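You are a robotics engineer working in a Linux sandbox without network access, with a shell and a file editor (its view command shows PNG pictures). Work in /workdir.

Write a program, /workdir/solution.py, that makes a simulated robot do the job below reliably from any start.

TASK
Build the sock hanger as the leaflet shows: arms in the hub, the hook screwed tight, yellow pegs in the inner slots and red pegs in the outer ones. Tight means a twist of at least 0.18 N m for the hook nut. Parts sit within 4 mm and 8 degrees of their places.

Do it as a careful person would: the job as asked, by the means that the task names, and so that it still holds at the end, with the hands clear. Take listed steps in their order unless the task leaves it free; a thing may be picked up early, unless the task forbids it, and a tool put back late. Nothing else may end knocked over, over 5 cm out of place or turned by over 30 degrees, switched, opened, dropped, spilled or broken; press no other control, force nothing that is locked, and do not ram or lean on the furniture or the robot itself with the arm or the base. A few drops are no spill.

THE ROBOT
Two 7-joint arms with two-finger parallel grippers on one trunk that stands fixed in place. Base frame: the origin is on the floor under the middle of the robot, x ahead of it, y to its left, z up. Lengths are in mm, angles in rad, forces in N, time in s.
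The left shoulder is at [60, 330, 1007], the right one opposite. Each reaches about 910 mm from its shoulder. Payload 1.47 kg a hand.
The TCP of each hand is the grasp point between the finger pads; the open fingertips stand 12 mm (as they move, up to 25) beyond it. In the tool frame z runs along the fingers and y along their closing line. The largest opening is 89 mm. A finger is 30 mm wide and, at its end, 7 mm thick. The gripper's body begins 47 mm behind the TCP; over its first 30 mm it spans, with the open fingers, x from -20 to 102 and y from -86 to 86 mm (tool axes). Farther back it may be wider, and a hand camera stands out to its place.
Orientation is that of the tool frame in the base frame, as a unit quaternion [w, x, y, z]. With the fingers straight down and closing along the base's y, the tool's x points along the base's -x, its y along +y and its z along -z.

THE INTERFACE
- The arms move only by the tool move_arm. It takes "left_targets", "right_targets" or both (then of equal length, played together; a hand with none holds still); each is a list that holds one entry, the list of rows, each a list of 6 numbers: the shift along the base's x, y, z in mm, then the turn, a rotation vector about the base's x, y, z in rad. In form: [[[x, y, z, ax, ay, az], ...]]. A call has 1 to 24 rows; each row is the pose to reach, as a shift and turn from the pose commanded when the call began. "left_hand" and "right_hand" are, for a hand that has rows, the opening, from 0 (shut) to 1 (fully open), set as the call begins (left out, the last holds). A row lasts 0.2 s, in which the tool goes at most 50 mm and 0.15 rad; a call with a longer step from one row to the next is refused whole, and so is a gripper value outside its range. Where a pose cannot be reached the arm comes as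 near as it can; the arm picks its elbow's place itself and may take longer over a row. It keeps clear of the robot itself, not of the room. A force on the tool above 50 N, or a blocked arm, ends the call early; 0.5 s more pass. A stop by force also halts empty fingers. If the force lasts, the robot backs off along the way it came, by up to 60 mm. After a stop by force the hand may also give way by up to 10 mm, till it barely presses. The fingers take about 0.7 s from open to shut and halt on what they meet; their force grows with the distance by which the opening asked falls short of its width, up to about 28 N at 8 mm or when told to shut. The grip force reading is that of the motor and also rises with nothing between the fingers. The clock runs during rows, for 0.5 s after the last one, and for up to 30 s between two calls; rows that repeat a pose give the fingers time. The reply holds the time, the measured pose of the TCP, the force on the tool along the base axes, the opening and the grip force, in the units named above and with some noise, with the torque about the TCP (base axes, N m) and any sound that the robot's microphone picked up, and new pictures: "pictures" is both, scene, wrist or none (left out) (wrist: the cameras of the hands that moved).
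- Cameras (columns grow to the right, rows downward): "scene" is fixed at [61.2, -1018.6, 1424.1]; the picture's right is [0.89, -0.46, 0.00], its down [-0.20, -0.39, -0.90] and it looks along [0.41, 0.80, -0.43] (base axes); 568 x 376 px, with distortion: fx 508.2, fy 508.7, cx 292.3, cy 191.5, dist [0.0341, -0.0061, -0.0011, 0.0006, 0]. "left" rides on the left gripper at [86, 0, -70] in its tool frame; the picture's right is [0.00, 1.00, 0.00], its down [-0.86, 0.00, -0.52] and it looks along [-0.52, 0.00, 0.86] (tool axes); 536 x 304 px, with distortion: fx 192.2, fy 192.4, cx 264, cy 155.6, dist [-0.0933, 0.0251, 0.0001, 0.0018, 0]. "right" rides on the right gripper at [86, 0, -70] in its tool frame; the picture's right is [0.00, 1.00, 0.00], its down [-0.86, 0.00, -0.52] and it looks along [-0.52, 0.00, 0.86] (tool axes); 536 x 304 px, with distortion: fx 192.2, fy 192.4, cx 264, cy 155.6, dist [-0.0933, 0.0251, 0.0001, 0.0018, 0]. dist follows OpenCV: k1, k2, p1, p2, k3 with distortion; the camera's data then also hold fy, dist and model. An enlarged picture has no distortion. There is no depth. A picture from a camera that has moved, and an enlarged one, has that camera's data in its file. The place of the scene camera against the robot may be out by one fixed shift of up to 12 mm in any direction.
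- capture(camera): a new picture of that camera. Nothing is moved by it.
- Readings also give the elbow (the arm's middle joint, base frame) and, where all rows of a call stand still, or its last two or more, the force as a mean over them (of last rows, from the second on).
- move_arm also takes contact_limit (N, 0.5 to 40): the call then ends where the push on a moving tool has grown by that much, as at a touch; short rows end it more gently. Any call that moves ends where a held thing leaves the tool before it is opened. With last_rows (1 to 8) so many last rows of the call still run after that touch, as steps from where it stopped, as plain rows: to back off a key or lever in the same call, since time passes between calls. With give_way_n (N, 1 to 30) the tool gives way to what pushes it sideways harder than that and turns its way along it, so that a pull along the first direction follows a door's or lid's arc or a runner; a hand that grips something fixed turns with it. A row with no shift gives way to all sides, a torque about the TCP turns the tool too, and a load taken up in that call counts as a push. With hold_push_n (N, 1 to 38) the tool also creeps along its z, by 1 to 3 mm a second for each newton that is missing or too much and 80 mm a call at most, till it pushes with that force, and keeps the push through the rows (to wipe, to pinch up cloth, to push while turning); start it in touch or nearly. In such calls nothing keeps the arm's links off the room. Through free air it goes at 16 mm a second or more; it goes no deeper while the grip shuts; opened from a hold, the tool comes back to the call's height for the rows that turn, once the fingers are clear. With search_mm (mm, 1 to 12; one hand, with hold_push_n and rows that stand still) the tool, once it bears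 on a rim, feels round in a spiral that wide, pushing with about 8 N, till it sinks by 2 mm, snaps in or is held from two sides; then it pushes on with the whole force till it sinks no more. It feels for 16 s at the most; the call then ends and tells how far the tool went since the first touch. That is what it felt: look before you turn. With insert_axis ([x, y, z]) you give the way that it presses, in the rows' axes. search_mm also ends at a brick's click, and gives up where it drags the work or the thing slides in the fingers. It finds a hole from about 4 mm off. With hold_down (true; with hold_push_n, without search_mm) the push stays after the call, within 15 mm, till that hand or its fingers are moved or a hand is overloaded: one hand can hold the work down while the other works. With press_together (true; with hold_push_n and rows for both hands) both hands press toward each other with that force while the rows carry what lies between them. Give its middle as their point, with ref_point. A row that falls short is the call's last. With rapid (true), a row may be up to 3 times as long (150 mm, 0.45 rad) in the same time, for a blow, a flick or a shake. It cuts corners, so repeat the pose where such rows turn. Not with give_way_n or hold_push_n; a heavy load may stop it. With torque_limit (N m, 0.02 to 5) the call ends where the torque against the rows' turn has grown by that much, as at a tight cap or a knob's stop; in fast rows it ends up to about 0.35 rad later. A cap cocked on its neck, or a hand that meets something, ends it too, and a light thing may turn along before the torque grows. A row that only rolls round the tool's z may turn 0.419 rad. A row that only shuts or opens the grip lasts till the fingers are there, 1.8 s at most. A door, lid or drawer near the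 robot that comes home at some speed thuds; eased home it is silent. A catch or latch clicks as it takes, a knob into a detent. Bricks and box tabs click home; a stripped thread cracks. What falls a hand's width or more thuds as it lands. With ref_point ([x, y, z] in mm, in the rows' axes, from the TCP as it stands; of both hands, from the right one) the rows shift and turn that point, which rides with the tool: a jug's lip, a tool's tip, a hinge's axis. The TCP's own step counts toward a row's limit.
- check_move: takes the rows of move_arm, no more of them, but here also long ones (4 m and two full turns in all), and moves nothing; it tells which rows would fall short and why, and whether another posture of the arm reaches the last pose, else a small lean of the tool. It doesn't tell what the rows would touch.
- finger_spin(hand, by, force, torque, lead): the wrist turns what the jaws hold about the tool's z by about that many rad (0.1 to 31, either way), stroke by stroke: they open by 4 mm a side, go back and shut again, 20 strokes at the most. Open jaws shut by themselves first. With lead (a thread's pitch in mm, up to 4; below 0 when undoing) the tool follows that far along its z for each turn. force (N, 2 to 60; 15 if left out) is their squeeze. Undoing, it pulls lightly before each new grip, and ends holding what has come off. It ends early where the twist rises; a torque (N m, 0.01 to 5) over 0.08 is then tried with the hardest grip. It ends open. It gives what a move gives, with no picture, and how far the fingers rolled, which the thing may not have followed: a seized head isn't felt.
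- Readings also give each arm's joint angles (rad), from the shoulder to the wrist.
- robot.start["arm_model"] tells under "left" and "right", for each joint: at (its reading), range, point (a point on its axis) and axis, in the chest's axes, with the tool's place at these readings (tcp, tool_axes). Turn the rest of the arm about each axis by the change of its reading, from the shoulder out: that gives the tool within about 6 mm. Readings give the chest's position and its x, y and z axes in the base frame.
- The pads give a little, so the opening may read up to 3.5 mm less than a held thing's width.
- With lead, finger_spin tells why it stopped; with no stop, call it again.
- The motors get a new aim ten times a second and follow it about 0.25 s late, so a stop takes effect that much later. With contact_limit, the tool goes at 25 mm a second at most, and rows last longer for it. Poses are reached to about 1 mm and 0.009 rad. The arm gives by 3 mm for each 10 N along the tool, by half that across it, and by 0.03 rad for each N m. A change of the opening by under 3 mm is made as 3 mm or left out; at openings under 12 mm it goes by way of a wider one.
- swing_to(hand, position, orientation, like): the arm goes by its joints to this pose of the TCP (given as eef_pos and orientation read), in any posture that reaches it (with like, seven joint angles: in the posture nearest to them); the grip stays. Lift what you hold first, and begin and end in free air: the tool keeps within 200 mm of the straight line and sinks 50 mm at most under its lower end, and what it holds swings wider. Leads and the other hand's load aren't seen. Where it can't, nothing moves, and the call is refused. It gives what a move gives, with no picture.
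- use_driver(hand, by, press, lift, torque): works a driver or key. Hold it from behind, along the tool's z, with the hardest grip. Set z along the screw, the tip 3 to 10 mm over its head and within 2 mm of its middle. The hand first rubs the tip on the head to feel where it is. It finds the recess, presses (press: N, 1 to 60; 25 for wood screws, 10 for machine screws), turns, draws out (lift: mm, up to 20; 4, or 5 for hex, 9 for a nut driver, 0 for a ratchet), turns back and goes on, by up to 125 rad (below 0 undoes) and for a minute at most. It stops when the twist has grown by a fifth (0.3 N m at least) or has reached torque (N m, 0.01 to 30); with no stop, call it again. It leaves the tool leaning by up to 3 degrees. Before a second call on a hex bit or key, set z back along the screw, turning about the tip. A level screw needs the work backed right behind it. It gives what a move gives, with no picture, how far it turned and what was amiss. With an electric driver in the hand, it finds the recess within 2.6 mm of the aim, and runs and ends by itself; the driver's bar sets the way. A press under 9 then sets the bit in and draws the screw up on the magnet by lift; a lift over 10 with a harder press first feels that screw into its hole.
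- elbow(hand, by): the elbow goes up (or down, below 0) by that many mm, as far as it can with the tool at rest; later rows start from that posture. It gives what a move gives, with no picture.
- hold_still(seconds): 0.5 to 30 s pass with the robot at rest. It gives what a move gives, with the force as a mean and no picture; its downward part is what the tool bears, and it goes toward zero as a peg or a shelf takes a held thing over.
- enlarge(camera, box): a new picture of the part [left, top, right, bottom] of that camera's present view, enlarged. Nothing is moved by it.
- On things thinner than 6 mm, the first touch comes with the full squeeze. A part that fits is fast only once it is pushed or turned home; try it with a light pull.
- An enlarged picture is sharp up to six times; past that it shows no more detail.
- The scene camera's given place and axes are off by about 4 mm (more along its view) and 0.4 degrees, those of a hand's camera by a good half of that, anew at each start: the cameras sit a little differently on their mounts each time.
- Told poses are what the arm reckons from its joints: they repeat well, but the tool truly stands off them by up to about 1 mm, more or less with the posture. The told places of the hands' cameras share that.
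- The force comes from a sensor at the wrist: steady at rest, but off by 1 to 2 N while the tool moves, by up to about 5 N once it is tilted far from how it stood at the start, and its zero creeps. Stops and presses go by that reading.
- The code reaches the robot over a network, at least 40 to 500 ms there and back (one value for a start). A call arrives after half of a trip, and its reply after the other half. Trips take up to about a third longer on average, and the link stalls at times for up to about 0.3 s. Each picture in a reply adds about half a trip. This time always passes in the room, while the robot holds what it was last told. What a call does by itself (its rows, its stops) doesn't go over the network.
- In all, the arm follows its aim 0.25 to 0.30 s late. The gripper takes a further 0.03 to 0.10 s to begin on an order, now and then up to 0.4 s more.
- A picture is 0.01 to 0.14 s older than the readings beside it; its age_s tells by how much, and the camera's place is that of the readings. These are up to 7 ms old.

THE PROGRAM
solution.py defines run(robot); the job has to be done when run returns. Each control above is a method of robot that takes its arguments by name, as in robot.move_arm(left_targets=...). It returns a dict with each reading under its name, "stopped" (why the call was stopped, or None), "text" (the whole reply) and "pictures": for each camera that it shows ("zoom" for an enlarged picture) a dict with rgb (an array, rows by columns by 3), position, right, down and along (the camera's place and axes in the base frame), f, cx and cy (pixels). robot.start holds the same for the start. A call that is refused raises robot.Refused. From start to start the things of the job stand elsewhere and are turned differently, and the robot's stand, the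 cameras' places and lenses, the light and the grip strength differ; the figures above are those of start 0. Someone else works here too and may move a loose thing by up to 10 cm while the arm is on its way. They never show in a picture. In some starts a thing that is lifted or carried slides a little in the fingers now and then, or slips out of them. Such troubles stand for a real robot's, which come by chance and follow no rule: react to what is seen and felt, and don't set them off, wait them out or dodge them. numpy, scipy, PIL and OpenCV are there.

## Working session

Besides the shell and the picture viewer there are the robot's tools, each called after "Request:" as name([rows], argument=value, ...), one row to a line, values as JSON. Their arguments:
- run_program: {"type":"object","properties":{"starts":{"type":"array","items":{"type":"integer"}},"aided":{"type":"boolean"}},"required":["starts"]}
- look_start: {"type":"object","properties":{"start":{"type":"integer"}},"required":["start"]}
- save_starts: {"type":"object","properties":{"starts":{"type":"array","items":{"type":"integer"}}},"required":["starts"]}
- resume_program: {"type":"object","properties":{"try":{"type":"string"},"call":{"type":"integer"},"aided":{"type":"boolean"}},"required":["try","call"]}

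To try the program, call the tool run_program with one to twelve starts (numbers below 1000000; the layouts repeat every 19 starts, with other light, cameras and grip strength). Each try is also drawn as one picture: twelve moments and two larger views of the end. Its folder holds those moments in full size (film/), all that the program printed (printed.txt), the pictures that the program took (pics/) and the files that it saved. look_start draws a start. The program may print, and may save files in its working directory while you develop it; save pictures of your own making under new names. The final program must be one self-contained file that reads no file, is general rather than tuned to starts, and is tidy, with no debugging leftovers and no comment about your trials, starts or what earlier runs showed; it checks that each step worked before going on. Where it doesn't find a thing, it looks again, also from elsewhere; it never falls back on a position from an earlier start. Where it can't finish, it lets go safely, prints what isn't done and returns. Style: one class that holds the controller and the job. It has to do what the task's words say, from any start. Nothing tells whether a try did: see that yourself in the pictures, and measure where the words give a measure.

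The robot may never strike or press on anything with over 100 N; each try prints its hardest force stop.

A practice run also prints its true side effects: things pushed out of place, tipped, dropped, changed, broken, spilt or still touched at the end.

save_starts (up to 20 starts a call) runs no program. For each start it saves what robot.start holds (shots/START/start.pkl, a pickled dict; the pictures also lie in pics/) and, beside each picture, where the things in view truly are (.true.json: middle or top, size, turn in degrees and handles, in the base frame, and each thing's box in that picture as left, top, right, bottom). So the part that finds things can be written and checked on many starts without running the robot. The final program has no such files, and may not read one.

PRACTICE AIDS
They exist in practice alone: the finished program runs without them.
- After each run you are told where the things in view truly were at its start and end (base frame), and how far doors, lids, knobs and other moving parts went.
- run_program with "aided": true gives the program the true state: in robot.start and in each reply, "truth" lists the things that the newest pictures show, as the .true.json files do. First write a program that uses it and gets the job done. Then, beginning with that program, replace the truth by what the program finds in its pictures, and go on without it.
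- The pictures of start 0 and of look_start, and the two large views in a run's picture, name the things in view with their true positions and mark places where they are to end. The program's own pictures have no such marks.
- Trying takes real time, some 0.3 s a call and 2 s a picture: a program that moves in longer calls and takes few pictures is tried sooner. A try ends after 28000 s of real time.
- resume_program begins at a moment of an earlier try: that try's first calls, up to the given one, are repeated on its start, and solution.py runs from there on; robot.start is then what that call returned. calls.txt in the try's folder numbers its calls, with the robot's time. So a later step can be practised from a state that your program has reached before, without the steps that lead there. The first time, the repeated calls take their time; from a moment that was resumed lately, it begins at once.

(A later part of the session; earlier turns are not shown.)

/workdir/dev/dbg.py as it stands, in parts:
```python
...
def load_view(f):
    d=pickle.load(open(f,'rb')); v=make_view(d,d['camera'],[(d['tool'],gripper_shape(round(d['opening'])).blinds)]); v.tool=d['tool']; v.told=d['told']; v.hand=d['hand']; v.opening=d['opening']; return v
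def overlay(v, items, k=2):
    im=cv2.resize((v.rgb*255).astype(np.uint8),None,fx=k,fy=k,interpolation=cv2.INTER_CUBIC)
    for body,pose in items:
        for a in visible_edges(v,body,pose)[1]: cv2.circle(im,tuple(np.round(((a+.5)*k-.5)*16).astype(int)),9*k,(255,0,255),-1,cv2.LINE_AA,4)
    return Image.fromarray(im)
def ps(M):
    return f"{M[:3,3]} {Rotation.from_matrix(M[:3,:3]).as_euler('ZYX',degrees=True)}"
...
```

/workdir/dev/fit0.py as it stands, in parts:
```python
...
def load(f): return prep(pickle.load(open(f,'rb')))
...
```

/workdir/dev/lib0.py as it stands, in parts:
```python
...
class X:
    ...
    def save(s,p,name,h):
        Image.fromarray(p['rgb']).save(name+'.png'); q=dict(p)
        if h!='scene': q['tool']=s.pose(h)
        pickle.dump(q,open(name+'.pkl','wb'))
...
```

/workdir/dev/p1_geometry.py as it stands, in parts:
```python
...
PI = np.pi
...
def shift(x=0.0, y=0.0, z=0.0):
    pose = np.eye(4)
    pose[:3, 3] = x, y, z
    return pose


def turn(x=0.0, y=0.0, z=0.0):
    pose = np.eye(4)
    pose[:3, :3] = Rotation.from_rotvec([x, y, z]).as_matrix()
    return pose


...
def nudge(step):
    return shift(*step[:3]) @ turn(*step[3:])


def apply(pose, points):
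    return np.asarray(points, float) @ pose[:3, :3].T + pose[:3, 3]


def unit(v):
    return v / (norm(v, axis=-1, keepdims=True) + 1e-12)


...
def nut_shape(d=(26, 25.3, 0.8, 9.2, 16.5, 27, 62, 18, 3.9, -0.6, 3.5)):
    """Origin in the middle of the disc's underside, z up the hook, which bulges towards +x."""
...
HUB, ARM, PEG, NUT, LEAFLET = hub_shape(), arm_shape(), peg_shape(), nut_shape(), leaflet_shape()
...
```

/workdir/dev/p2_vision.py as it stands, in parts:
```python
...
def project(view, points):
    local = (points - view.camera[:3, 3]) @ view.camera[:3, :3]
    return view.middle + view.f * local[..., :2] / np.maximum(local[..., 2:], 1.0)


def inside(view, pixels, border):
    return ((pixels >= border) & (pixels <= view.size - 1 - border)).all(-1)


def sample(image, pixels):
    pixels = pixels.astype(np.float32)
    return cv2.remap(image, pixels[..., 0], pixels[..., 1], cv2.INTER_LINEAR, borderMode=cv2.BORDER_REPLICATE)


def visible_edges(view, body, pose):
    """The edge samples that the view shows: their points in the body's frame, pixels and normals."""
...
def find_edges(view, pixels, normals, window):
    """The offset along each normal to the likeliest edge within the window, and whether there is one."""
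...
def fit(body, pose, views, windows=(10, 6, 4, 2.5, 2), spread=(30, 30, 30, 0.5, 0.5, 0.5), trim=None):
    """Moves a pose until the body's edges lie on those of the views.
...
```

Request:
run_program(starts=[10,11,12,13,14,15,16,17,18], aided=true)

```text
start 10: the program ran to its end; ended at 81 s after 64 calls; force stops 0; side effects: none; picture: runs/010_start10/film.png
truly, at the start (base frame, mm): sock hanger hub middle [645.0, 235.0, 798.0], turned -169.0 degrees; hanger arm middle [416.0, 449.0, 755.0], turned 62.0 degrees; hanger peg middle [440.0, -123.0, 784.0], turned -89.0 degrees; hanger peg middle [438.0, -19.0, 784.0], turned -89.0 degrees; hanger arm middle [591.0, 447.0, 755.0], turned -19.0 degrees; hanger peg middle [516.0, -173.0, 784.0], turned -89.0 degrees; hanger peg middle [441.0, -174.0, 784.0], turned -89.0 degrees; hanger arm middle [604.0, 362.0, 755.0], turned -9.0 degrees; hanger peg middle [514.0, -69.0, 784.0], turned -89.0 degrees; hanger peg middle [515.0, -121.0, 784.0], turned -89.0 degrees; hanger arm middle [606.0, 541.0, 755.0], turned -137.0 degrees; hanger peg middle [439.0, -71.0, 784.0], turned -89.0 degrees; hanger peg middle [513.0, -17.0, 784.0], turned -89.0 degrees; hook nut middle [619.0, -224.0, 768.0], turned -30.0 degrees; hanger peg board middle [529.0, -95.0, 758.0], turned -89.0 degrees; yellow plug middle [724.0, -209.0, 754.0], turned -90.0 degrees
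truly, at the end (base frame, mm): sock hanger hub middle [645.0, 235.0, 798.0], turned -169.0 degrees; hanger arm middle [416.0, 449.0, 755.0], turned 62.0 degrees; hanger peg middle [440.0, -123.0, 784.0], turned -89.0 degrees; hanger peg middle [438.0, -19.0, 784.0], turned -89.0 degrees; hanger arm middle [591.0, 447.0, 755.0], turned -19.0 degrees; hanger peg middle [516.0, -173.0, 784.0], turned -89.0 degrees; hanger peg middle [441.0, -174.0, 784.0], turned -89.0 degrees; hanger arm middle [604.0, 362.0, 755.0], turned -9.0 degrees; hanger peg middle [514.0, -69.0, 784.0], turned -89.0 degrees; hanger peg middle [515.0, -121.0, 784.0], turned -89.0 degrees; hanger arm middle [606.0, 541.0, 755.0], turned -137.0 degrees; hanger peg middle [439.0, -71.0, 784.0], turned -89.0 degrees; hanger peg middle [513.0, -17.0, 784.0], turned -89.0 degrees; hook nut middle [619.0, -224.0, 768.0], turned -30.0 degrees; hanger arm board middle [530.0, 475.0, 748.0], turned -90.0 degrees

start 11: the program ran to its end; ended at 85 s after 67 calls; force stops 0; side effects: none; picture: runs/010_start11/film.png
truly, at the start (base frame, mm): sock hanger hub middle [550.0, 109.0, 798.0], turned 149.0 degrees; hanger arm middle [350.0, 507.0, 753.0], turned 179.0 degrees; hanger peg middle [364.0, -177.0, 784.0], turned -90.0 degrees; hanger peg middle [365.0, -73.0, 784.0], turned -90.0 degrees; hanger arm middle [430.0, 367.0, 756.0], turned -99.0 degrees; hanger peg middle [439.0, -229.0, 784.0], turned -90.0 degrees; hanger peg middle [364.0, -229.0, 784.0], turned -90.0 degrees; hanger arm middle [490.0, 543.0, 755.0], turned -10.0 degrees; hanger peg middle [440.0, -125.0, 784.0], turned -90.0 degrees; hanger peg middle [439.0, -177.0, 784.0], turned -90.0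 degrees; hanger arm middle [529.0, 376.0, 756.0], turned -169.0 degrees; hanger peg middle [365.0, -125.0, 784.0], turned -90.0 degrees; hanger peg middle [440.0, -73.0, 784.0], turned -90.0 degrees; hook nut middle [539.0, -94.0, 773.0], turned -76.0 degrees; hanger peg board middle [454.0, -152.0, 758.0], turned -90.0 degrees; yellow plug middle [674.0, -209.0, 754.0], turned -90.0 degrees
truly, at the end (base frame, mm): sock hanger hub middle [550.0, 109.0, 798.0], turned 149.0 degrees; hanger arm middle [350.0, 507.0, 753.0], turned 179.0 degrees; hanger peg middle [364.0, -177.0, 784.0], turned -90.0 degrees; hanger peg middle [365.0, -73.0, 784.0], turned -90.0 degrees; hanger arm middle [430.0, 367.0, 756.0], turned -99.0 degrees; hanger peg middle [439.0, -229.0, 784.0], turned -90.0 degrees; hanger peg middle [364.0, -229.0, 784.0], turned -90.0 degrees; hanger arm middle [490.0, 543.0, 755.0], turned -10.0 degrees; hanger peg middle [440.0, -125.0, 784.0], turned -90.0 degrees; hanger peg middle [439.0, -177.0, 784.0], turned -90.0 degrees; hanger arm middle [529.0, 376.0, 756.0], turned -169.0 degrees; hanger peg middle [365.0, -125.0, 784.0], turned -90.0 degrees; hanger peg middle [440.0, -73.0, 784.0], turned -90.0 degrees; hook nut middle [539.0, -94.0, 773.0], turned -76.0 degrees; hanger arm board middle [461.0, 447.0, 748.0], turned -89.0 degrees

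start 12: the program ran to its end; ended at 102 s after 66 calls; force stops 0; side effects: none; picture: runs/010_start12/film.png
truly, at the start (base frame, mm): sock hanger hub middle [473.0, 255.0, 798.0], turned -44.0 degrees; hanger arm middle [348.0, 570.0, 758.0], turned -81.0 degrees; hanger peg middle [383.0, -167.0, 784.0], turned -83.0 degrees; hanger peg middle [370.0, -64.0, 784.0], turned -83.0 degrees; hanger arm middle [441.0, 610.0, 755.0], turned 97.0 degrees; hanger peg middle [464.0, -209.0, 784.0], turned -83.0 degrees; hanger peg middle [390.0, -218.0, 784.0], turned -83.0 degrees; hanger arm middle [615.0, 395.0, 747.0], turned 47.0 degrees; hanger peg middle [451.0, -106.0, 784.0], turned -83.0 degrees; hanger peg middle [458.0, -157.0, 784.0], turned -83.0 degrees; hanger arm middle [530.0, 615.0, 755.0], turned -55.0 degrees; hanger peg middle [377.0, -115.0, 784.0], turned -83.0 degrees; hanger peg middle [444.0, -54.0, 784.0], turned -83.0 degrees; hook nut middle [583.0, -115.0, 773.0], turned 15.0 degrees; hanger peg board middle [469.0, -129.0, 758.0], turned -83.0 degrees; red plug middle [674.0, -201.0, 754.0], turned -90.0 degrees
truly, at the end (base frame, mm): sock hanger hub middle [473.0, 255.0, 798.0], turned -44.0 degrees; hanger arm middle [348.0, 570.0, 758.0], turned -81.0 degrees; hanger peg middle [383.0, -167.0, 784.0], turned -83.0 degrees; hanger peg middle [370.0, -64.0, 784.0], turned -83.0 degrees; hanger arm middle [441.0, 610.0, 755.0], turned 97.0 degrees; hanger peg middle [464.0, -209.0, 784.0], turned -83.0 degrees; hanger peg middle [390.0, -218.0, 784.0], turned -83.0 degrees; hanger arm middle [615.0, 395.0, 747.0], turned 47.0 degrees; hanger peg middle [451.0, -106.0, 784.0], turned -83.0 degrees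; hanger peg middle [458.0, -157.0, 784.0], turned -83.0 degrees; hanger arm middle [530.0, 615.0, 755.0], turned -55.0 degrees; hanger peg middle [377.0, -115.0, 784.0], turned -83.0 degrees; hanger peg middle [444.0, -54.0, 784.0], turned -83.0 degrees; hook nut middle [583.0, -115.0, 773.0], turned 15.0 degrees; hanger arm board middle [467.0, 573.0, 748.0], turned -88.0 degrees

start 13: the program ran to its end; ended at 103 s after 67 calls; force stops 0; side effects: none; picture: runs/010_start13/film.png
truly, at the start (base frame, mm): sock hanger hub middle [468.0, 208.0, 798.0], turned -133.0 degrees; hanger arm middle [322.0, 522.0, 757.0], turned 113.0 degrees; hanger peg middle [331.0, -94.0, 784.0], turned -95.0 degrees; hanger peg middle [340.0, 10.0, 784.0], turned -95.0 degrees; hanger arm middle [397.0, 647.0, 755.0], turned 76.0 degrees; hanger peg middle [401.0, -152.0, 784.0], turned -95.0 degrees; hanger peg middle [326.0, -146.0, 784.0], turned -95.0 degrees; hanger arm middle [448.0, 519.0, 758.0], turned -88.0 degrees; hanger peg middle [410.0, -49.0, 784.0], turned -95.0 degrees; hanger peg middle [405.0, -100.0, 784.0], turned -95.0 degrees; hanger arm middle [509.0, 556.0, 755.0], turned 112.0 degrees; hanger peg middle [335.0, -42.0, 784.0], turned -95.0 degrees; hanger peg middle [414.0, 3.0, 784.0], turned -95.0 degrees; hook nut middle [556.0, 10.0, 773.0], turned 72.0 degrees; hanger peg board middle [423.0, -76.0, 758.0], turned -95.0 degrees; yellow plug middle [624.0, -159.0, 754.0], turned -90.0 degrees
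truly, at the end (base frame, mm): sock hanger hub middle [468.0, 208.0, 798.0], turned -133.0 degrees; hanger arm middle [322.0, 522.0, 757.0], turned 113.0 degrees; hanger peg middle [331.0, -94.0, 784.0], turned -95.0 degrees; hanger peg middle [340.0, 10.0, 784.0], turned -95.0 degrees; hanger arm middle [397.0, 647.0, 755.0], turned 76.0 degrees; hanger peg middle [401.0, -152.0, 784.0], turned -95.0 degrees; hanger peg middle [326.0, -146.0, 784.0], turned -95.0 degrees; hanger arm middle [448.0, 519.0, 758.0], turned -88.0 degrees; hanger peg middle [410.0, -49.0, 784.0], turned -95.0 degrees; hanger peg middle [405.0, -100.0, 784.0], turned -95.0 degrees; hanger arm middle [509.0, 556.0, 755.0], turned 112.0 degrees; hanger peg middle [335.0, -42.0, 784.0], turned -95.0 degrees; hanger peg middle [414.0, 3.0, 784.0], turned -95.0 degrees; hook nut middle [556.0, 10.0, 773.0], turned 72.0 degrees; hanger arm board middle [426.0, 570.0, 748.0], turned -90.0 degrees

start 14: the program ran to its end; ended at 120 s after 65 calls; force stops 0; side effects: none; picture: runs/010_start14/film.png
truly, at the start (base frame, mm): sock hanger hub middle [491.0, 281.0, 798.0], turned -145.0 degrees; hanger arm middle [320.0, 508.0, 758.0], turned -93.0 degrees; hanger peg middle [327.0, -118.0, 784.0], turned -91.0 degrees; hanger peg middle [329.0, -14.0, 784.0], turned -91.0 degrees; hanger arm middle [411.0, 396.0, 755.0], turned 16.0 degrees; hanger peg middle [401.0, -171.0, 784.0], turned -91.0 degrees; hanger peg middle [326.0, -170.0, 784.0], turned -91.0 degrees; hanger arm middle [398.0, 488.0, 758.0], turned -111.0 degrees; hanger peg middle [403.0, -67.0, 784.0], turned -91.0 degrees; hanger peg middle [402.0, -119.0, 784.0], turned -91.0 degrees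; hanger arm middle [519.0, 426.0, 755.0], turned 114.0 degrees; hanger peg middle [328.0, -66.0, 784.0], turned -91.0 degrees; hanger peg middle [404.0, -15.0, 784.0], turned -91.0 degrees; hook nut middle [507.0, -173.0, 773.0], turned 150.0 degrees; hanger peg board middle [417.0, -93.0, 758.0], turned -91.0 degrees; sock hanger leaflet middle [740.0, 220.0, 873.0], turned -90.0 degrees
truly, at the end (base frame, mm): sock hanger hub middle [491.0, 281.0, 798.0], turned -145.0 degrees; hanger arm middle [320.0, 508.0, 758.0], turned -93.0 degrees; hanger peg middle [327.0, -118.0, 784.0], turned -91.0 degrees; hanger peg middle [329.0, -14.0, 784.0], turned -91.0 degrees; hanger arm middle [411.0, 396.0, 755.0], turned 16.0 degrees; hanger peg middle [401.0, -171.0, 784.0], turned -91.0 degrees; hanger peg middle [326.0, -170.0, 784.0], turned -91.0 degrees; hanger arm middle [398.0, 488.0, 758.0], turned -111.0 degrees; hanger peg middle [403.0, -67.0, 784.0], turned -91.0 degrees; hanger peg middle [402.0, -119.0, 784.0], turned -91.0 degrees; hanger arm middle [519.0, 426.0, 755.0], turned 114.0 degrees; hanger peg middle [328.0, -66.0, 784.0], turned -91.0 degrees; hanger peg middle [404.0, -15.0, 784.0], turned -91.0 degrees; hook nut middle [507.0, -173.0, 773.0], turned 150.0 degrees; hanger arm board middle [420.0, 505.0, 748.0], turned -93.0 degrees

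start 15: the program ran to its end; ended at 111 s after 65 calls; force stops 0; side effects: none; picture: runs/010_start15/film.png
truly, at the start (base frame, mm): sock hanger hub middle [503.0, 219.0, 798.0], turned -70.0 degrees; hanger arm middle [415.0, 399.0, 753.0], turned -17.0 degrees; hanger peg middle [379.0, -122.0, 784.0], turned -92.0 degrees; hanger peg middle [384.0, -18.0, 784.0], turned -92.0 degrees; hanger arm middle [356.0, 580.0, 755.0], turned 123.0 degrees; hanger peg middle [452.0, -177.0, 784.0], turned -92.0 degrees; hanger peg middle [377.0, -174.0, 784.0], turned -92.0 degrees; hanger arm middle [590.0, 535.0, 755.0], turned 96.0 degrees; hanger peg middle [456.0, -74.0, 784.0], turned -92.0 degrees; hanger peg middle [454.0, -125.0, 784.0], turned -92.0 degrees; hanger arm middle [526.0, 548.0, 755.0], turned -89.0 degrees; hanger peg middle [381.0, -70.0, 784.0], turned -92.0 degrees; hanger peg middle [458.0, -22.0, 784.0], turned -92.0 degrees; hook nut middle [594.0, 63.0, 756.0], turned 94.0 degrees; hanger peg board middle [470.0, -100.0, 758.0], turned -92.0 degrees
truly, at the end (base frame, mm): sock hanger hub middle [503.0, 219.0, 798.0], turned -70.0 degrees; hanger arm middle [415.0, 399.0, 753.0], turned -17.0 degrees; hanger peg middle [379.0, -122.0, 784.0], turned -92.0 degrees; hanger peg middle [384.0, -18.0, 784.0], turned -92.0 degrees; hanger arm middle [356.0, 580.0, 755.0], turned 123.0 degrees; hanger peg middle [452.0, -177.0, 784.0], turned -92.0 degrees; hanger peg middle [377.0, -174.0, 784.0], turned -92.0 degrees; hanger arm middle [590.0, 535.0, 755.0], turned 96.0 degrees; hanger peg middle [456.0, -74.0, 784.0], turned -92.0 degrees; hanger peg middle [454.0, -125.0, 784.0], turned -92.0 degrees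; hanger arm middle [526.0, 548.0, 755.0], turned -89.0 degrees; hanger peg middle [381.0, -70.0, 784.0], turned -92.0 degrees; hanger peg middle [458.0, -22.0, 784.0], turned -92.0 degrees; hook nut middle [594.0, 63.0, 756.0], turned 94.0 degrees; hanger arm board middle [463.0, 518.0, 748.0], turned -89.0 degrees

start 16: the program ran to its end; ended at 94 s after 65 calls; force stops 0; side effects: none; picture: runs/010_start16/film.png
truly, at the start (base frame, mm): sock hanger hub middle [527.0, 149.0, 798.0], turned -70.0 degrees; hanger arm middle [332.0, 352.0, 749.0], turned 97.0 degrees; hanger peg middle [375.0, -198.0, 784.0], turned -97.0 degrees; hanger peg middle [387.0, -95.0, 784.0], turned -97.0 degrees; hanger arm middle [608.0, 367.0, 752.0], turned 6.0 degrees; hanger peg middle [443.0, -258.0, 784.0], turned -97.0 degrees; hanger peg middle [369.0, -250.0, 784.0], turned -97.0 degrees; hanger arm middle [369.0, 516.0, 754.0], turned -159.0 degrees; hanger peg middle [455.0, -155.0, 784.0], turned -97.0 degrees; hanger peg middle [449.0, -207.0, 784.0], turned -97.0 degrees; hanger arm middle [518.0, 386.0, 758.0], turned 93.0 degrees; hanger peg middle [381.0, -146.0, 784.0], turned -97.0 degrees; hanger peg middle [461.0, -103.0, 784.0], turned -97.0 degrees; hook nut middle [576.0, -89.0, 771.0], turned 97.0 degrees; hanger peg board middle [467.0, -182.0, 758.0], turned -97.0 degrees; red plug middle [674.0, -293.0, 754.0], turned -90.0 degrees
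truly, at the end (base frame, mm): sock hanger hub middle [527.0, 149.0, 798.0], turned -70.0 degrees; hanger arm middle [332.0, 352.0, 749.0], turned 97.0 degrees; hanger peg middle [375.0, -198.0, 784.0], turned -97.0 degrees; hanger peg middle [387.0, -95.0, 784.0], turned -97.0 degrees; hanger arm middle [608.0, 367.0, 752.0], turned 6.0 degrees; hanger peg middle [443.0, -258.0, 784.0], turned -97.0 degrees; hanger peg middle [369.0, -250.0, 784.0], turned -97.0 degrees; hanger arm middle [369.0, 516.0, 754.0], turned -159.0 degrees; hanger peg middle [455.0, -155.0, 784.0], turned -97.0 degrees; hanger peg middle [449.0, -207.0, 784.0], turned -97.0 degrees; hanger arm middle [518.0, 386.0, 758.0], turned 93.0 degrees; hanger peg middle [381.0, -146.0, 784.0], turned -97.0 degrees; hanger peg middle [461.0, -103.0, 784.0], turned -97.0 degrees; hook nut middle [576.0, -89.0, 771.0], turned 97.0 degrees; hanger arm board middle [469.0, 471.0, 748.0], turned -88.0 degrees

start 17: the program ran to its end; ended at 94 s after 63 calls; force stops 0; side effects: none; picture: runs/010_start17/film.png
truly, at the start (base frame, mm): sock hanger hub middle [628.0, 262.0, 798.0], turned 28.0 degrees; hanger arm middle [653.0, 542.0, 758.0], turned -174.0 degrees; hanger peg middle [487.0, -30.0, 784.0], turned -89.0 degrees; hanger peg middle [486.0, 74.0, 784.0], turned -89.0 degrees; hanger arm middle [589.0, 490.0, 755.0], turned -9.0 degrees; hanger peg middle [562.0, -81.0, 784.0], turned -89.0 degrees; hanger peg middle [487.0, -82.0, 784.0], turned -89.0 degrees; hanger arm middle [565.0, 664.0, 755.0], turned 96.0 degrees; hanger peg middle [561.0, 23.0, 784.0], turned -89.0 degrees; hanger peg middle [562.0, -29.0, 784.0], turned -89.0 degrees; hanger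 arm middle [671.0, 632.0, 755.0], turned 125.0 degrees; hanger peg middle [486.0, 22.0, 784.0], turned -89.0 degrees; hanger peg middle [561.0, 75.0, 784.0], turned -89.0 degrees; hook nut middle [715.0, 42.0, 768.0], turned 33.0 degrees; hanger peg board middle [576.0, -3.0, 758.0], turned -89.0 degrees; hanger arm board middle [569.0, 591.0, 748.0], turned -95.0 degrees
truly, at the end (base frame, mm): sock hanger hub middle [628.0, 262.0, 798.0], turned 28.0 degrees; hanger arm middle [653.0, 542.0, 758.0], turned -174.0 degrees; hanger peg middle [487.0, -30.0, 784.0], turned -89.0 degrees; hanger peg middle [486.0, 74.0, 784.0], turned -89.0 degrees; hanger arm middle [589.0, 490.0, 755.0], turned -9.0 degrees; hanger peg middle [562.0, -81.0, 784.0], turned -89.0 degrees; hanger peg middle [487.0, -82.0, 784.0], turned -89.0 degrees; hanger arm middle [565.0, 664.0, 755.0], turned 96.0 degrees; hanger peg middle [561.0, 23.0, 784.0], turned -89.0 degrees; hanger peg middle [562.0, -29.0, 784.0], turned -89.0 degrees; hanger arm middle [671.0, 632.0, 755.0], turned 125.0 degrees; hanger peg middle [486.0, 22.0, 784.0], turned -89.0 degrees; hanger peg middle [561.0, 75.0, 784.0], turned -89.0 degrees; hook nut middle [715.0, 42.0, 768.0], turned 33.0 degrees

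start 18: the program ran to its end; ended at 84 s after 66 calls; force stops 0; side effects: none; picture: runs/010_start18/film.png
truly, at the start (base frame, mm): sock hanger hub middle [655.0, 249.0, 798.0], turned -171.0 degrees; hanger arm middle [405.0, 449.0, 750.0], turned 97.0 degrees; hanger peg middle [480.0, -103.0, 784.0], turned -83.0 degrees; hanger peg middle [469.0, 0.0, 784.0], turned -83.0 degrees; hanger arm middle [550.0, 577.0, 755.0], turned -53.0 degrees; hanger peg middle [561.0, -146.0, 784.0], turned -83.0 degrees; hanger peg middle [486.0, -155.0, 784.0], turned -83.0 degrees; hanger arm middle [711.0, 480.0, 752.0], turned 49.0 degrees; hanger peg middle [549.0, -43.0, 784.0], turned -83.0 degrees; hanger peg middle [555.0, -94.0, 784.0], turned -83.0 degrees; hanger arm middle [616.0, 436.0, 756.0], turned -111.0 degrees; hanger peg middle [475.0, -51.0, 784.0], turned -83.0 degrees; hanger peg middle [543.0, 9.0, 784.0], turned -83.0 degrees; hook nut middle [670.0, -104.0, 773.0], turned 172.0 degrees; hanger peg board middle [567.0, -67.0, 758.0], turned -83.0 degrees; hanger arm board middle [568.0, 516.0, 748.0], turned -89.0 degrees
truly, at the end (base frame, mm): sock hanger hub middle [655.0, 249.0, 798.0], turned -171.0 degrees; hanger arm middle [405.0, 449.0, 750.0], turned 97.0 degrees; hanger peg middle [480.0, -103.0, 784.0], turned -83.0 degrees; hanger peg middle [469.0, 0.0, 784.0], turned -83.0 degrees; hanger arm middle [550.0, 577.0, 755.0], turned -53.0 degrees; hanger peg middle [561.0, -146.0, 784.0], turned -83.0 degrees; hanger peg middle [486.0, -155.0, 784.0], turned -83.0 degrees; hanger arm middle [711.0, 480.0, 752.0], turned 49.0 degrees; hanger peg middle [549.0, -43.0, 784.0], turned -83.0 degrees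; hanger peg middle [555.0, -94.0, 784.0], turned -83.0 degrees; hanger arm middle [616.0, 436.0, 756.0], turned -111.0 degrees; hanger peg middle [475.0, -51.0, 784.0], turned -83.0 degrees; hanger peg middle [543.0, 9.0, 784.0], turned -83.0 degrees; hook nut middle [670.0, -104.0, 773.0], turned 172.0 degrees
```

```bash
cd /workdir && cat > dev/data.py <<'E'
import sys,pickle,glob,time
sys.path.insert(0,'/workdir')
G={}
for f in ('p1_geometry','p2_vision','p3_control','dbg'): exec(open(f'/workdir/dev/{f}.py').read(),G)
globals().update(G)
RUNS={n:(f'/workdir/runs/009_start{n or 19}' if n<10 else f'/workdir/runs/010_start{n}') for n in range(19)}
def views(n,tag): return [load_view(f'{RUNS[n]}/v{k:03d}.pkl') for t,k in pickle.load(open(RUNS[n]+'/log.pkl','rb')) if t==tag]
def truth(n,name): return [t for t in pickle.load(open(RUNS[n]+'/truth.pkl','rb')) if t['name']==name]
def montage(ims,cols,sc=1,out='/tmp/m.png'):
    ims=[Image.fromarray(i) if isinstance(i,np.ndarray) else i for i in ims]
    w=int(max(i.width for i in ims)*sc);h=int(max(i.height for i in ims)*sc)
    W=Image.new('RGB',(w*cols,h*((len(ims)+cols-1)//cols)))
    for k,i in enumerate(ims): W.paste(i.resize((int(i.width*sc),int(i.height*sc)),Image.LANCZOS),((k%cols)*w,(k//cols)*h))
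    W.save(out)
def u8(v): return (v.rgb*255).astype(np.uint8)
E
cd dev; python - <<'E'
from data import *
ims=[]
for n in range(19):
    vs=views(n,'survey'); 
    xs,ys=np.meshgrid(np.arange(880,230,-2.0),np.arange(760,-460,-2.0),indexing='ij')
    P=np.dstack([xs,ys,np.full_like(xs,755)]); best=np.full(xs.shape,1e9); out=np.zeros(xs.shape+(3,),np.float32)
    for v in vs:
        px=project(v,P); d=np.abs(ys-v.camera[1,3])+1e9*~inside(v,px,0); m=d<best; out[m]=sample(v.rgb,px)[m]; best=np.minimum(best,d)
    ims.append((out*255).astype(np.uint8))
montage(ims[:18],3,0.9)
E
```

```text
(no output)
```

View /tmp/m.png

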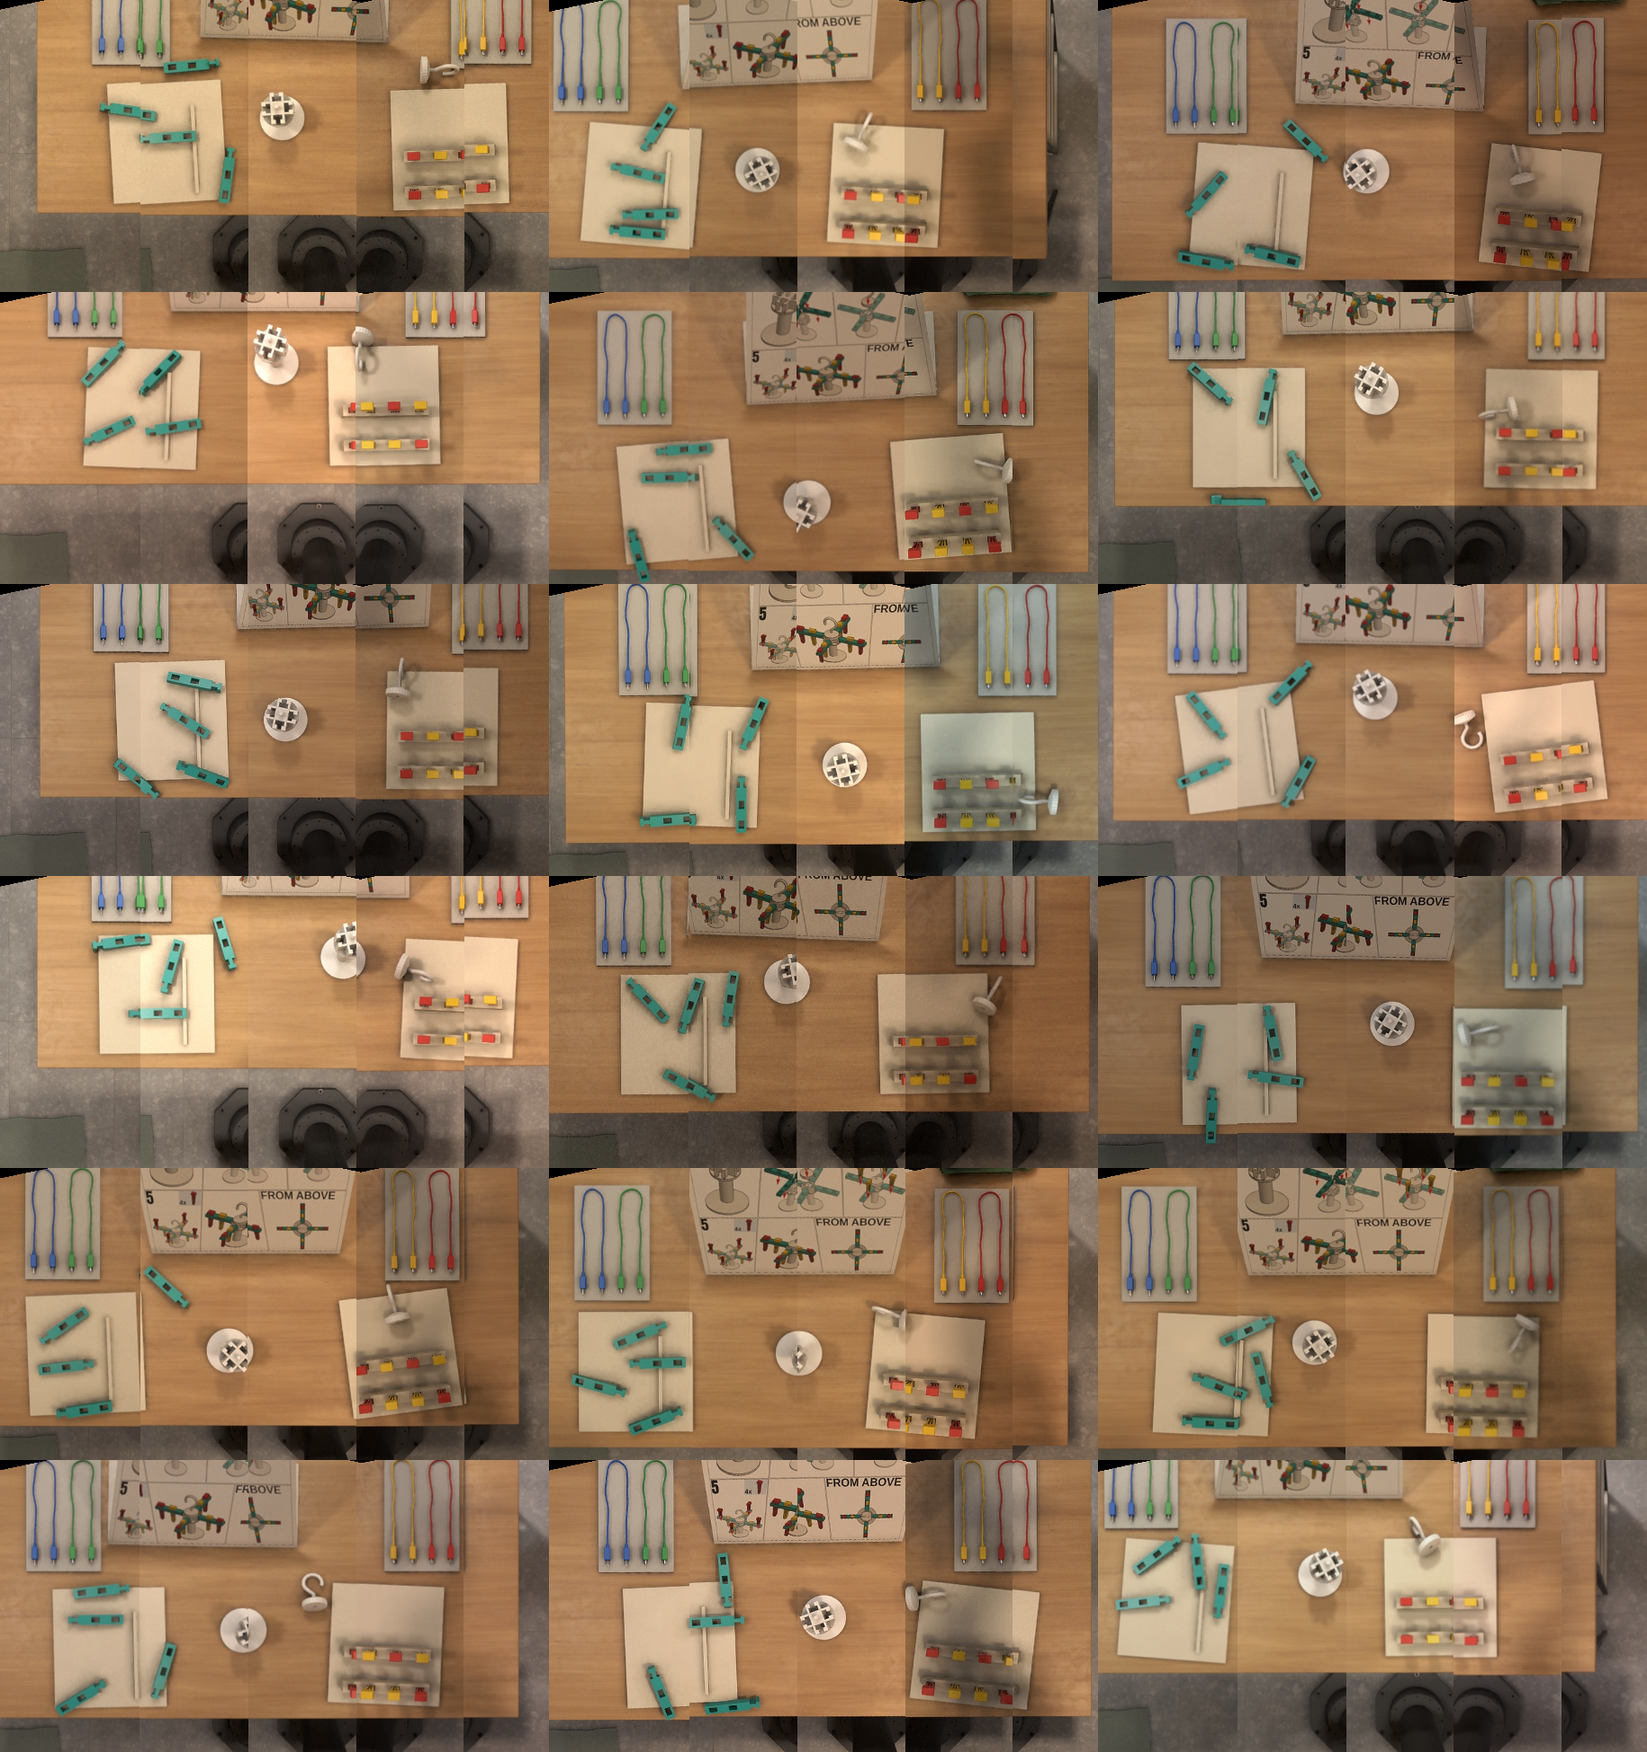

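```bash
cd /workdir/dev; python - <<'E'
from data import *
ims=[]
for n in range(19):
    vs=views(n,'nut'); ims.append(u8(vs[0])[:,90:446])
ims.append(u8(views(8,'nut')[1])[:,90:446])
montage(ims,5,0.9)
E
```

```text
(no output)
```

View /tmp/m.png

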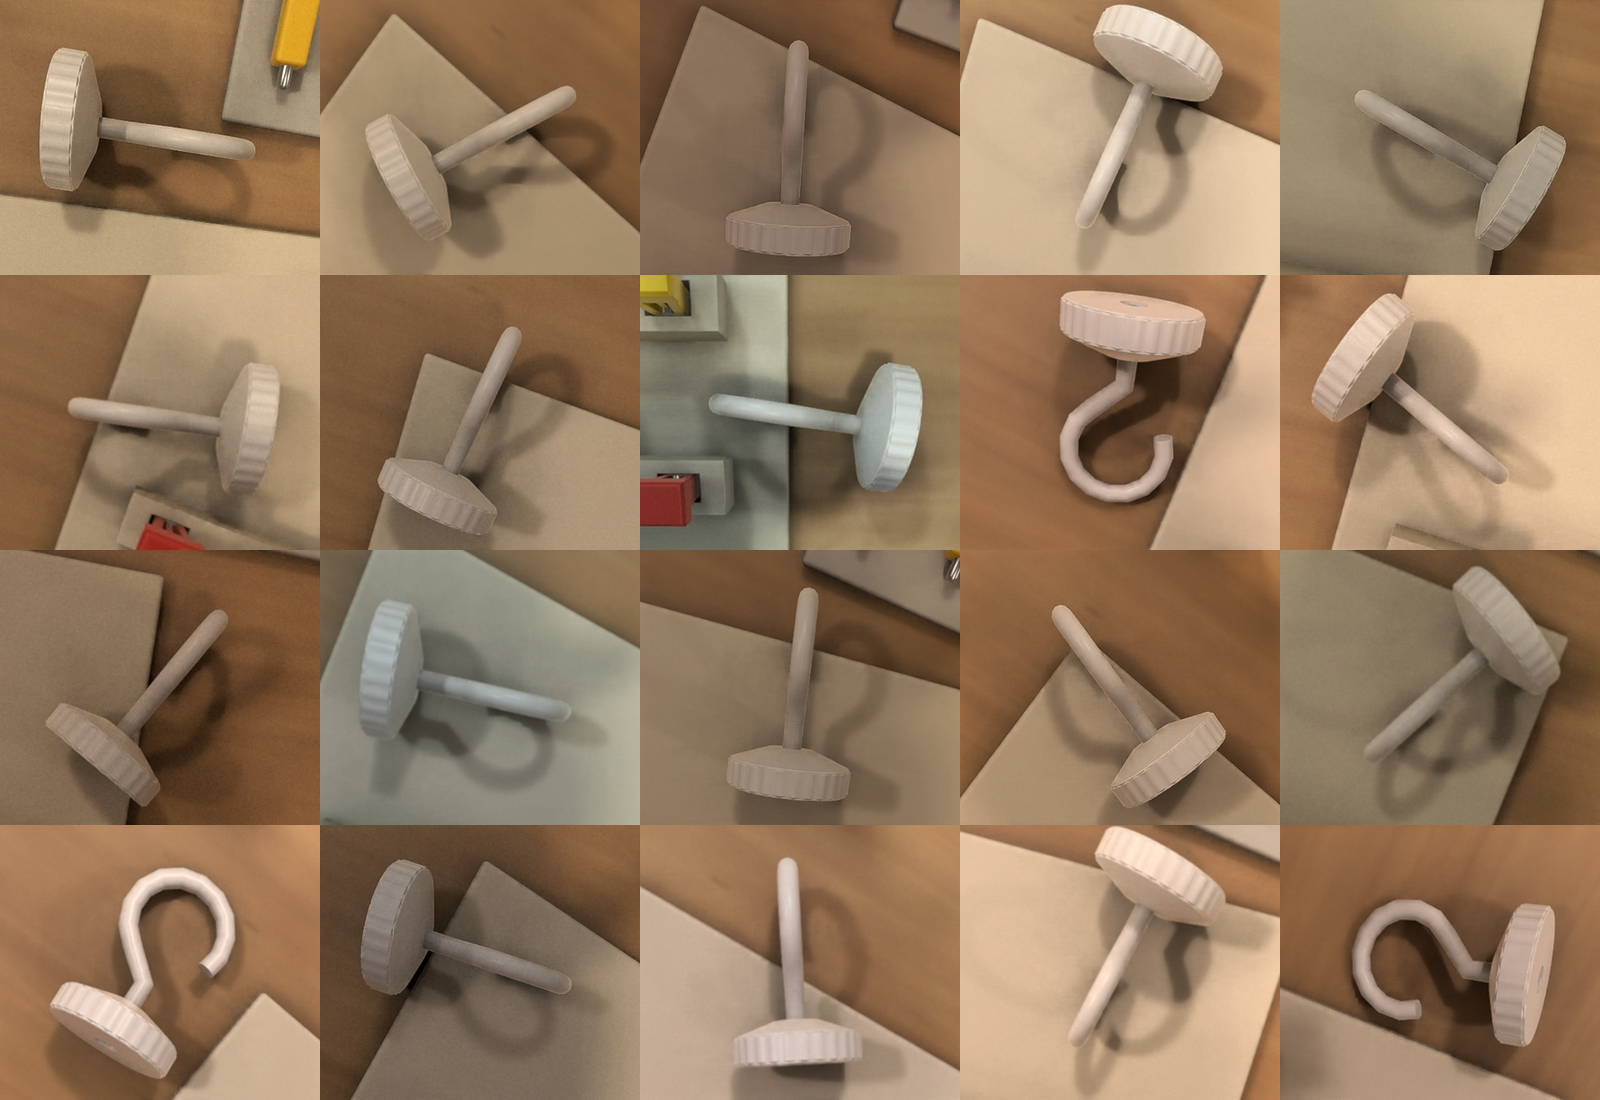

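```bash
cd /workdir/dev; cat > dims.py <<'E'
from data import *
from scipy.optimize import least_squares
def edge_pts(view,edges,pose):
    eye=apply(inv(pose),view.camera[:3,3]); p,t,r=np.split(edges,[3,6],axis=1)
    return p+unit(np.cross(t,unit(p-eye)))*r
def fit_dims(make,d0,groups,windows,free=None,sig=3):
    """groups: list of [pose,views]"""
    d=np.array(d0,float); free=list(range(len(d))) if free is None else free
    edges_only=lambda d: make(tuple(d)).edges
    for w in windows:
        body=make(tuple(d)); M=[]
        for gi,(pose,vs) in enumerate(groups):
            for v in vs:
                pts,px,nr=visible_edges(v,body,pose); allp=edge_pts(v,body.edges,pose)
                idx=np.array([np.argmin(norm(allp-p,axis=1)) for p in pts]); off,ok=find_edges(v,px,nr,w)
                M.append((gi,v,idx[ok],(px+off[:,None]*nr)[ok],nr[ok]))
        E0=edges_only(d); dE=[]
        for k in free:
            e=d.copy(); e[k]+=0.01; dE.append((edges_only(e)-E0)/0.01)
        dE=np.array(dE); n=len(free)
        def res(x):
            E=E0+np.tensordot(x[:n],dE,1); out=[]
            P=[g[0]@nudge(x[n+6*i:n+6*i+6]) for i,g in enumerate(groups)]
            for gi,v,idx,tg,nr in M: out.append(((project(v,apply(P[gi],edge_pts(v,E[idx],P[gi])))-tg)*nr).sum(1))
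            return np.concatenate(out+[x[:n]/sig])
        r=least_squares(res,np.zeros(n+6*len(groups)),loss='cauchy',f_scale=max(.5,w/4),max_nfev=8,x_scale=np.r_[np.ones(n),np.tile([1,1,1,.02,.02,.02],len(groups))])
        d[free]+=r.x[:n]
        for i,g in enumerate(groups): g[0]=g[0]@nudge(r.x[n+6*i:n+6*i+6])
        print(w,d,np.median(np.abs(r.fun)))
    return d
def nut_truth(n,roll):
    t=truth(n,'hook nut')[0]; y,tl=np.radians([t['yaw'],t['tilt']])
    return shift(*t['centre'])@turn(z=y)@turn(y=tl)@turn(z=roll)@shift(z=-42)
E
python - <<'E'
from dims import *
ims=[]
for n in (8,15,1,6,17):
    vs=views(n,'nut'); best=None
    for roll in (0,PI/2,PI,-PI/2):
        r=fit(NUT,nut_truth(n,roll),vs,windows=(16,10,6,4,2.5)); print(n,round(roll,2),round(r.score,2),r.count,end=' | ')
        if best is None or r.score>best.score: best=r
    print(); ims+=[overlay(v,[(NUT,best.pose)],1).crop((90,0,446,306)) for v in vs[:2]]
montage(ims,4,1.1)
E
```

```text
8 0 0.12 338 | 8 1.57 0.11 371 | 8 3.14 0.12 314 | 8 -1.57 0.12 362 | 
15 0 0.12 288 | 15 1.57 0.08 330 | 15 3.14 0.1 282 | 15 -1.57 0.1 327 | 
1 0 0.35 279 | 1 1.57 0.22 312 | 1 3.14 0.34 274 | 1 -1.57 0.2 305 | 
6 0 0.35 279 | 6 1.57 0.13 315 | 6 3.14 0.35 283 | 6 -1.57 0.18 324 | 
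17 0 0.19 306 | 17 1.57 0.14 357 | 17 3.14 0.26 295 | 17 -1.57 0.12 358 | 
```

View /tmp/m.png

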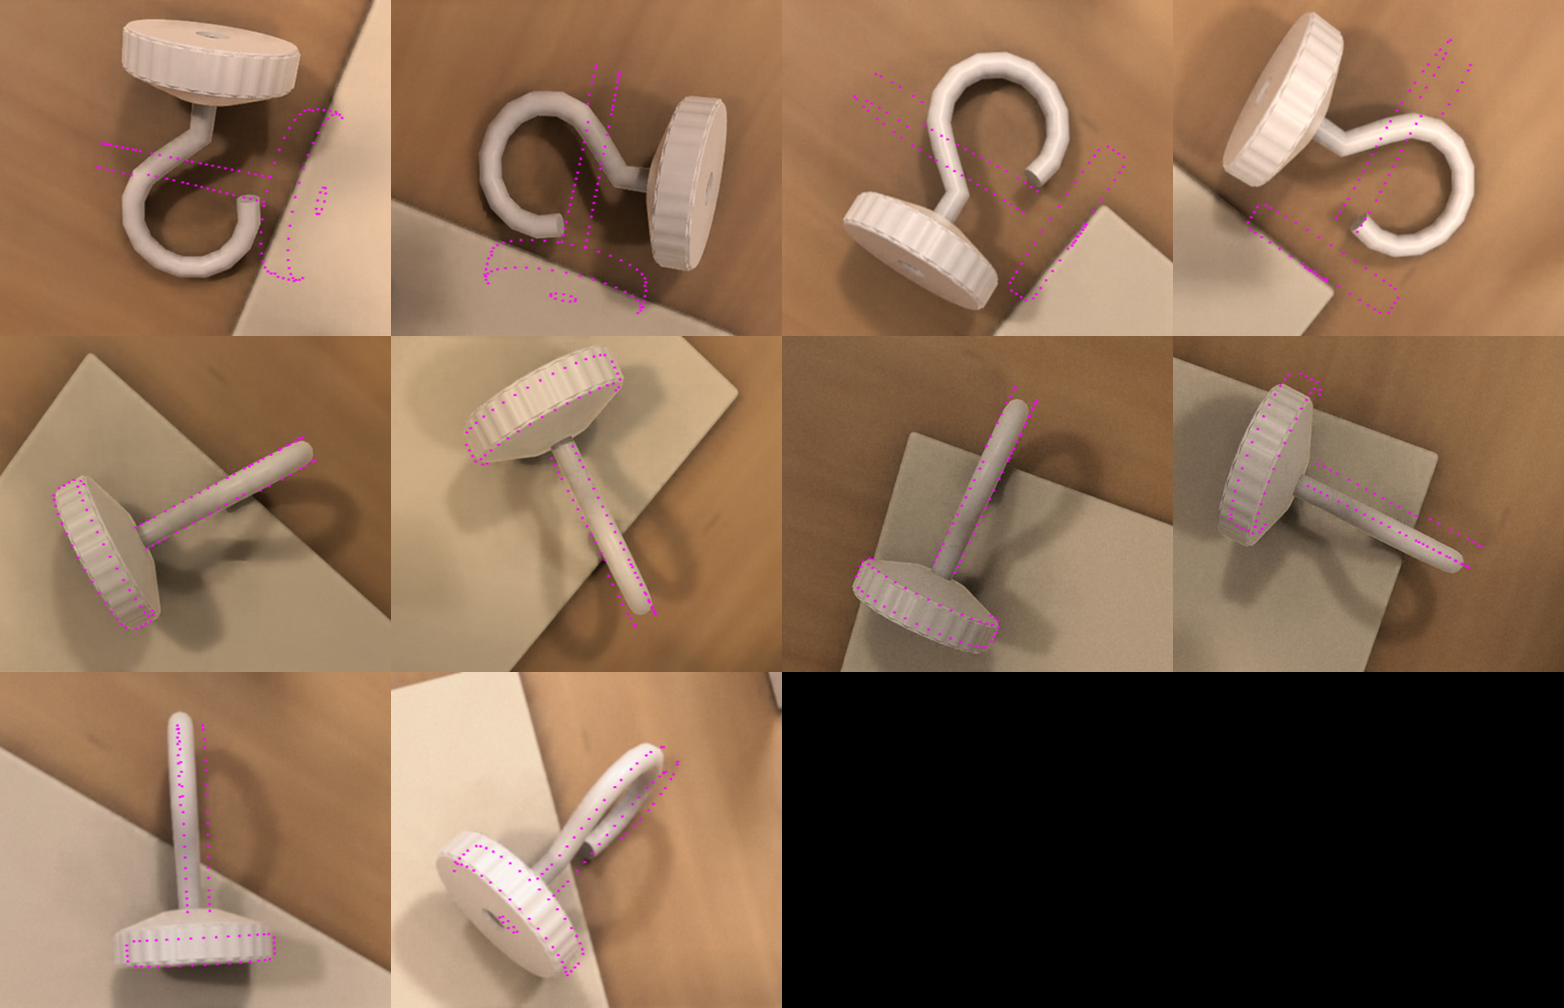

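```bash
cd /workdir/dev; python - <<'E'
from dims import *
d0=(26,25.3,0.8,11.3,19,30,63,17.5,3.5,-0.6,3.6)
B=nut_shape(d0)
def flat(n,s,roll):
    t=truth(n,'hook nut')[0]; y,tl=np.radians([t['yaw']+90*s,t['tilt']])
    return shift(*t['centre'])@turn(z=y)@turn(y=tl)@turn(z=roll)@shift(z=-42)
groups=[]
for n in (8,15):
    vs=views(n,'nut'); rs=[fit(B,flat(n,s,roll),vs,windows=(12,10,6,4,2.5),spread=(3,3,3,.05,.05,.1)) for s in(1,-1) for roll in (PI/2,-PI/2)]
    print([round(r.score,2) for r in rs]); groups.append([max(rs,key=lambda r:r.score).pose,vs])
d=fit_dims(nut_shape,d0,groups,(10,8,6,5,4,3,3,2.5),free=[0,1,3,4,5,6,7,8,9,10])
B=nut_shape(tuple(d)); ims=[overlay(v,[(B,g[0])],2).crop((180,0,892,612)) for g in groups for v in g[1]]
montage(ims,3,.75)
for g in groups: print(ps(g[0]))
E
```

```text
[np.float64(0.3), np.float64(0.33), np.float64(0.14), np.float64(0.15)]
[np.float64(0.1), np.float64(0.09), np.float64(0.32), np.float64(0.29)]
10 [20.4  19.76  0.8   9.6  17.56 22.8  46.52 14.52  2.89 -0.19  3.29] 1.9395643966703382
8 [14.35 13.69  0.8   7.2  17.05 16.1  32.19 10.98  2.09 -0.1   3.19] 1.4479571194160283
6 [13.75 13.01  0.8   7.01 17.05 15.73 30.89 10.7   2.01 -0.15  3.17] 1.2381544100783275
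5 [12.96 12.1   0.8   6.75 17.05 14.74 29.16 10.1   1.91 -0.19  3.15] 1.0822075918971459
4 [12.48 11.58  0.8   6.6  17.05 14.02 28.11  9.7   1.84 -0.22  3.15] 0.9840493805630552
3 [12.2  11.24  0.8   6.54 17.05 13.81 27.58  9.51  1.8  -0.25  3.17] 0.889849532874997
3 [12.03 11.06  0.8   6.48 17.05 13.44 27.23  9.37  1.78 -0.26  3.17] 0.8175078672357684
2.5 [12.   11.03  0.8   6.49 17.05 13.5  27.18  9.36  1.79 -0.26  3.16] 0.7854215244409063
[569.3  -59.61 886.32] [ 109.54    2.56 -111.85]
[576.07  62.01 878.27] [ 86.72 -20.59 106.99]
```

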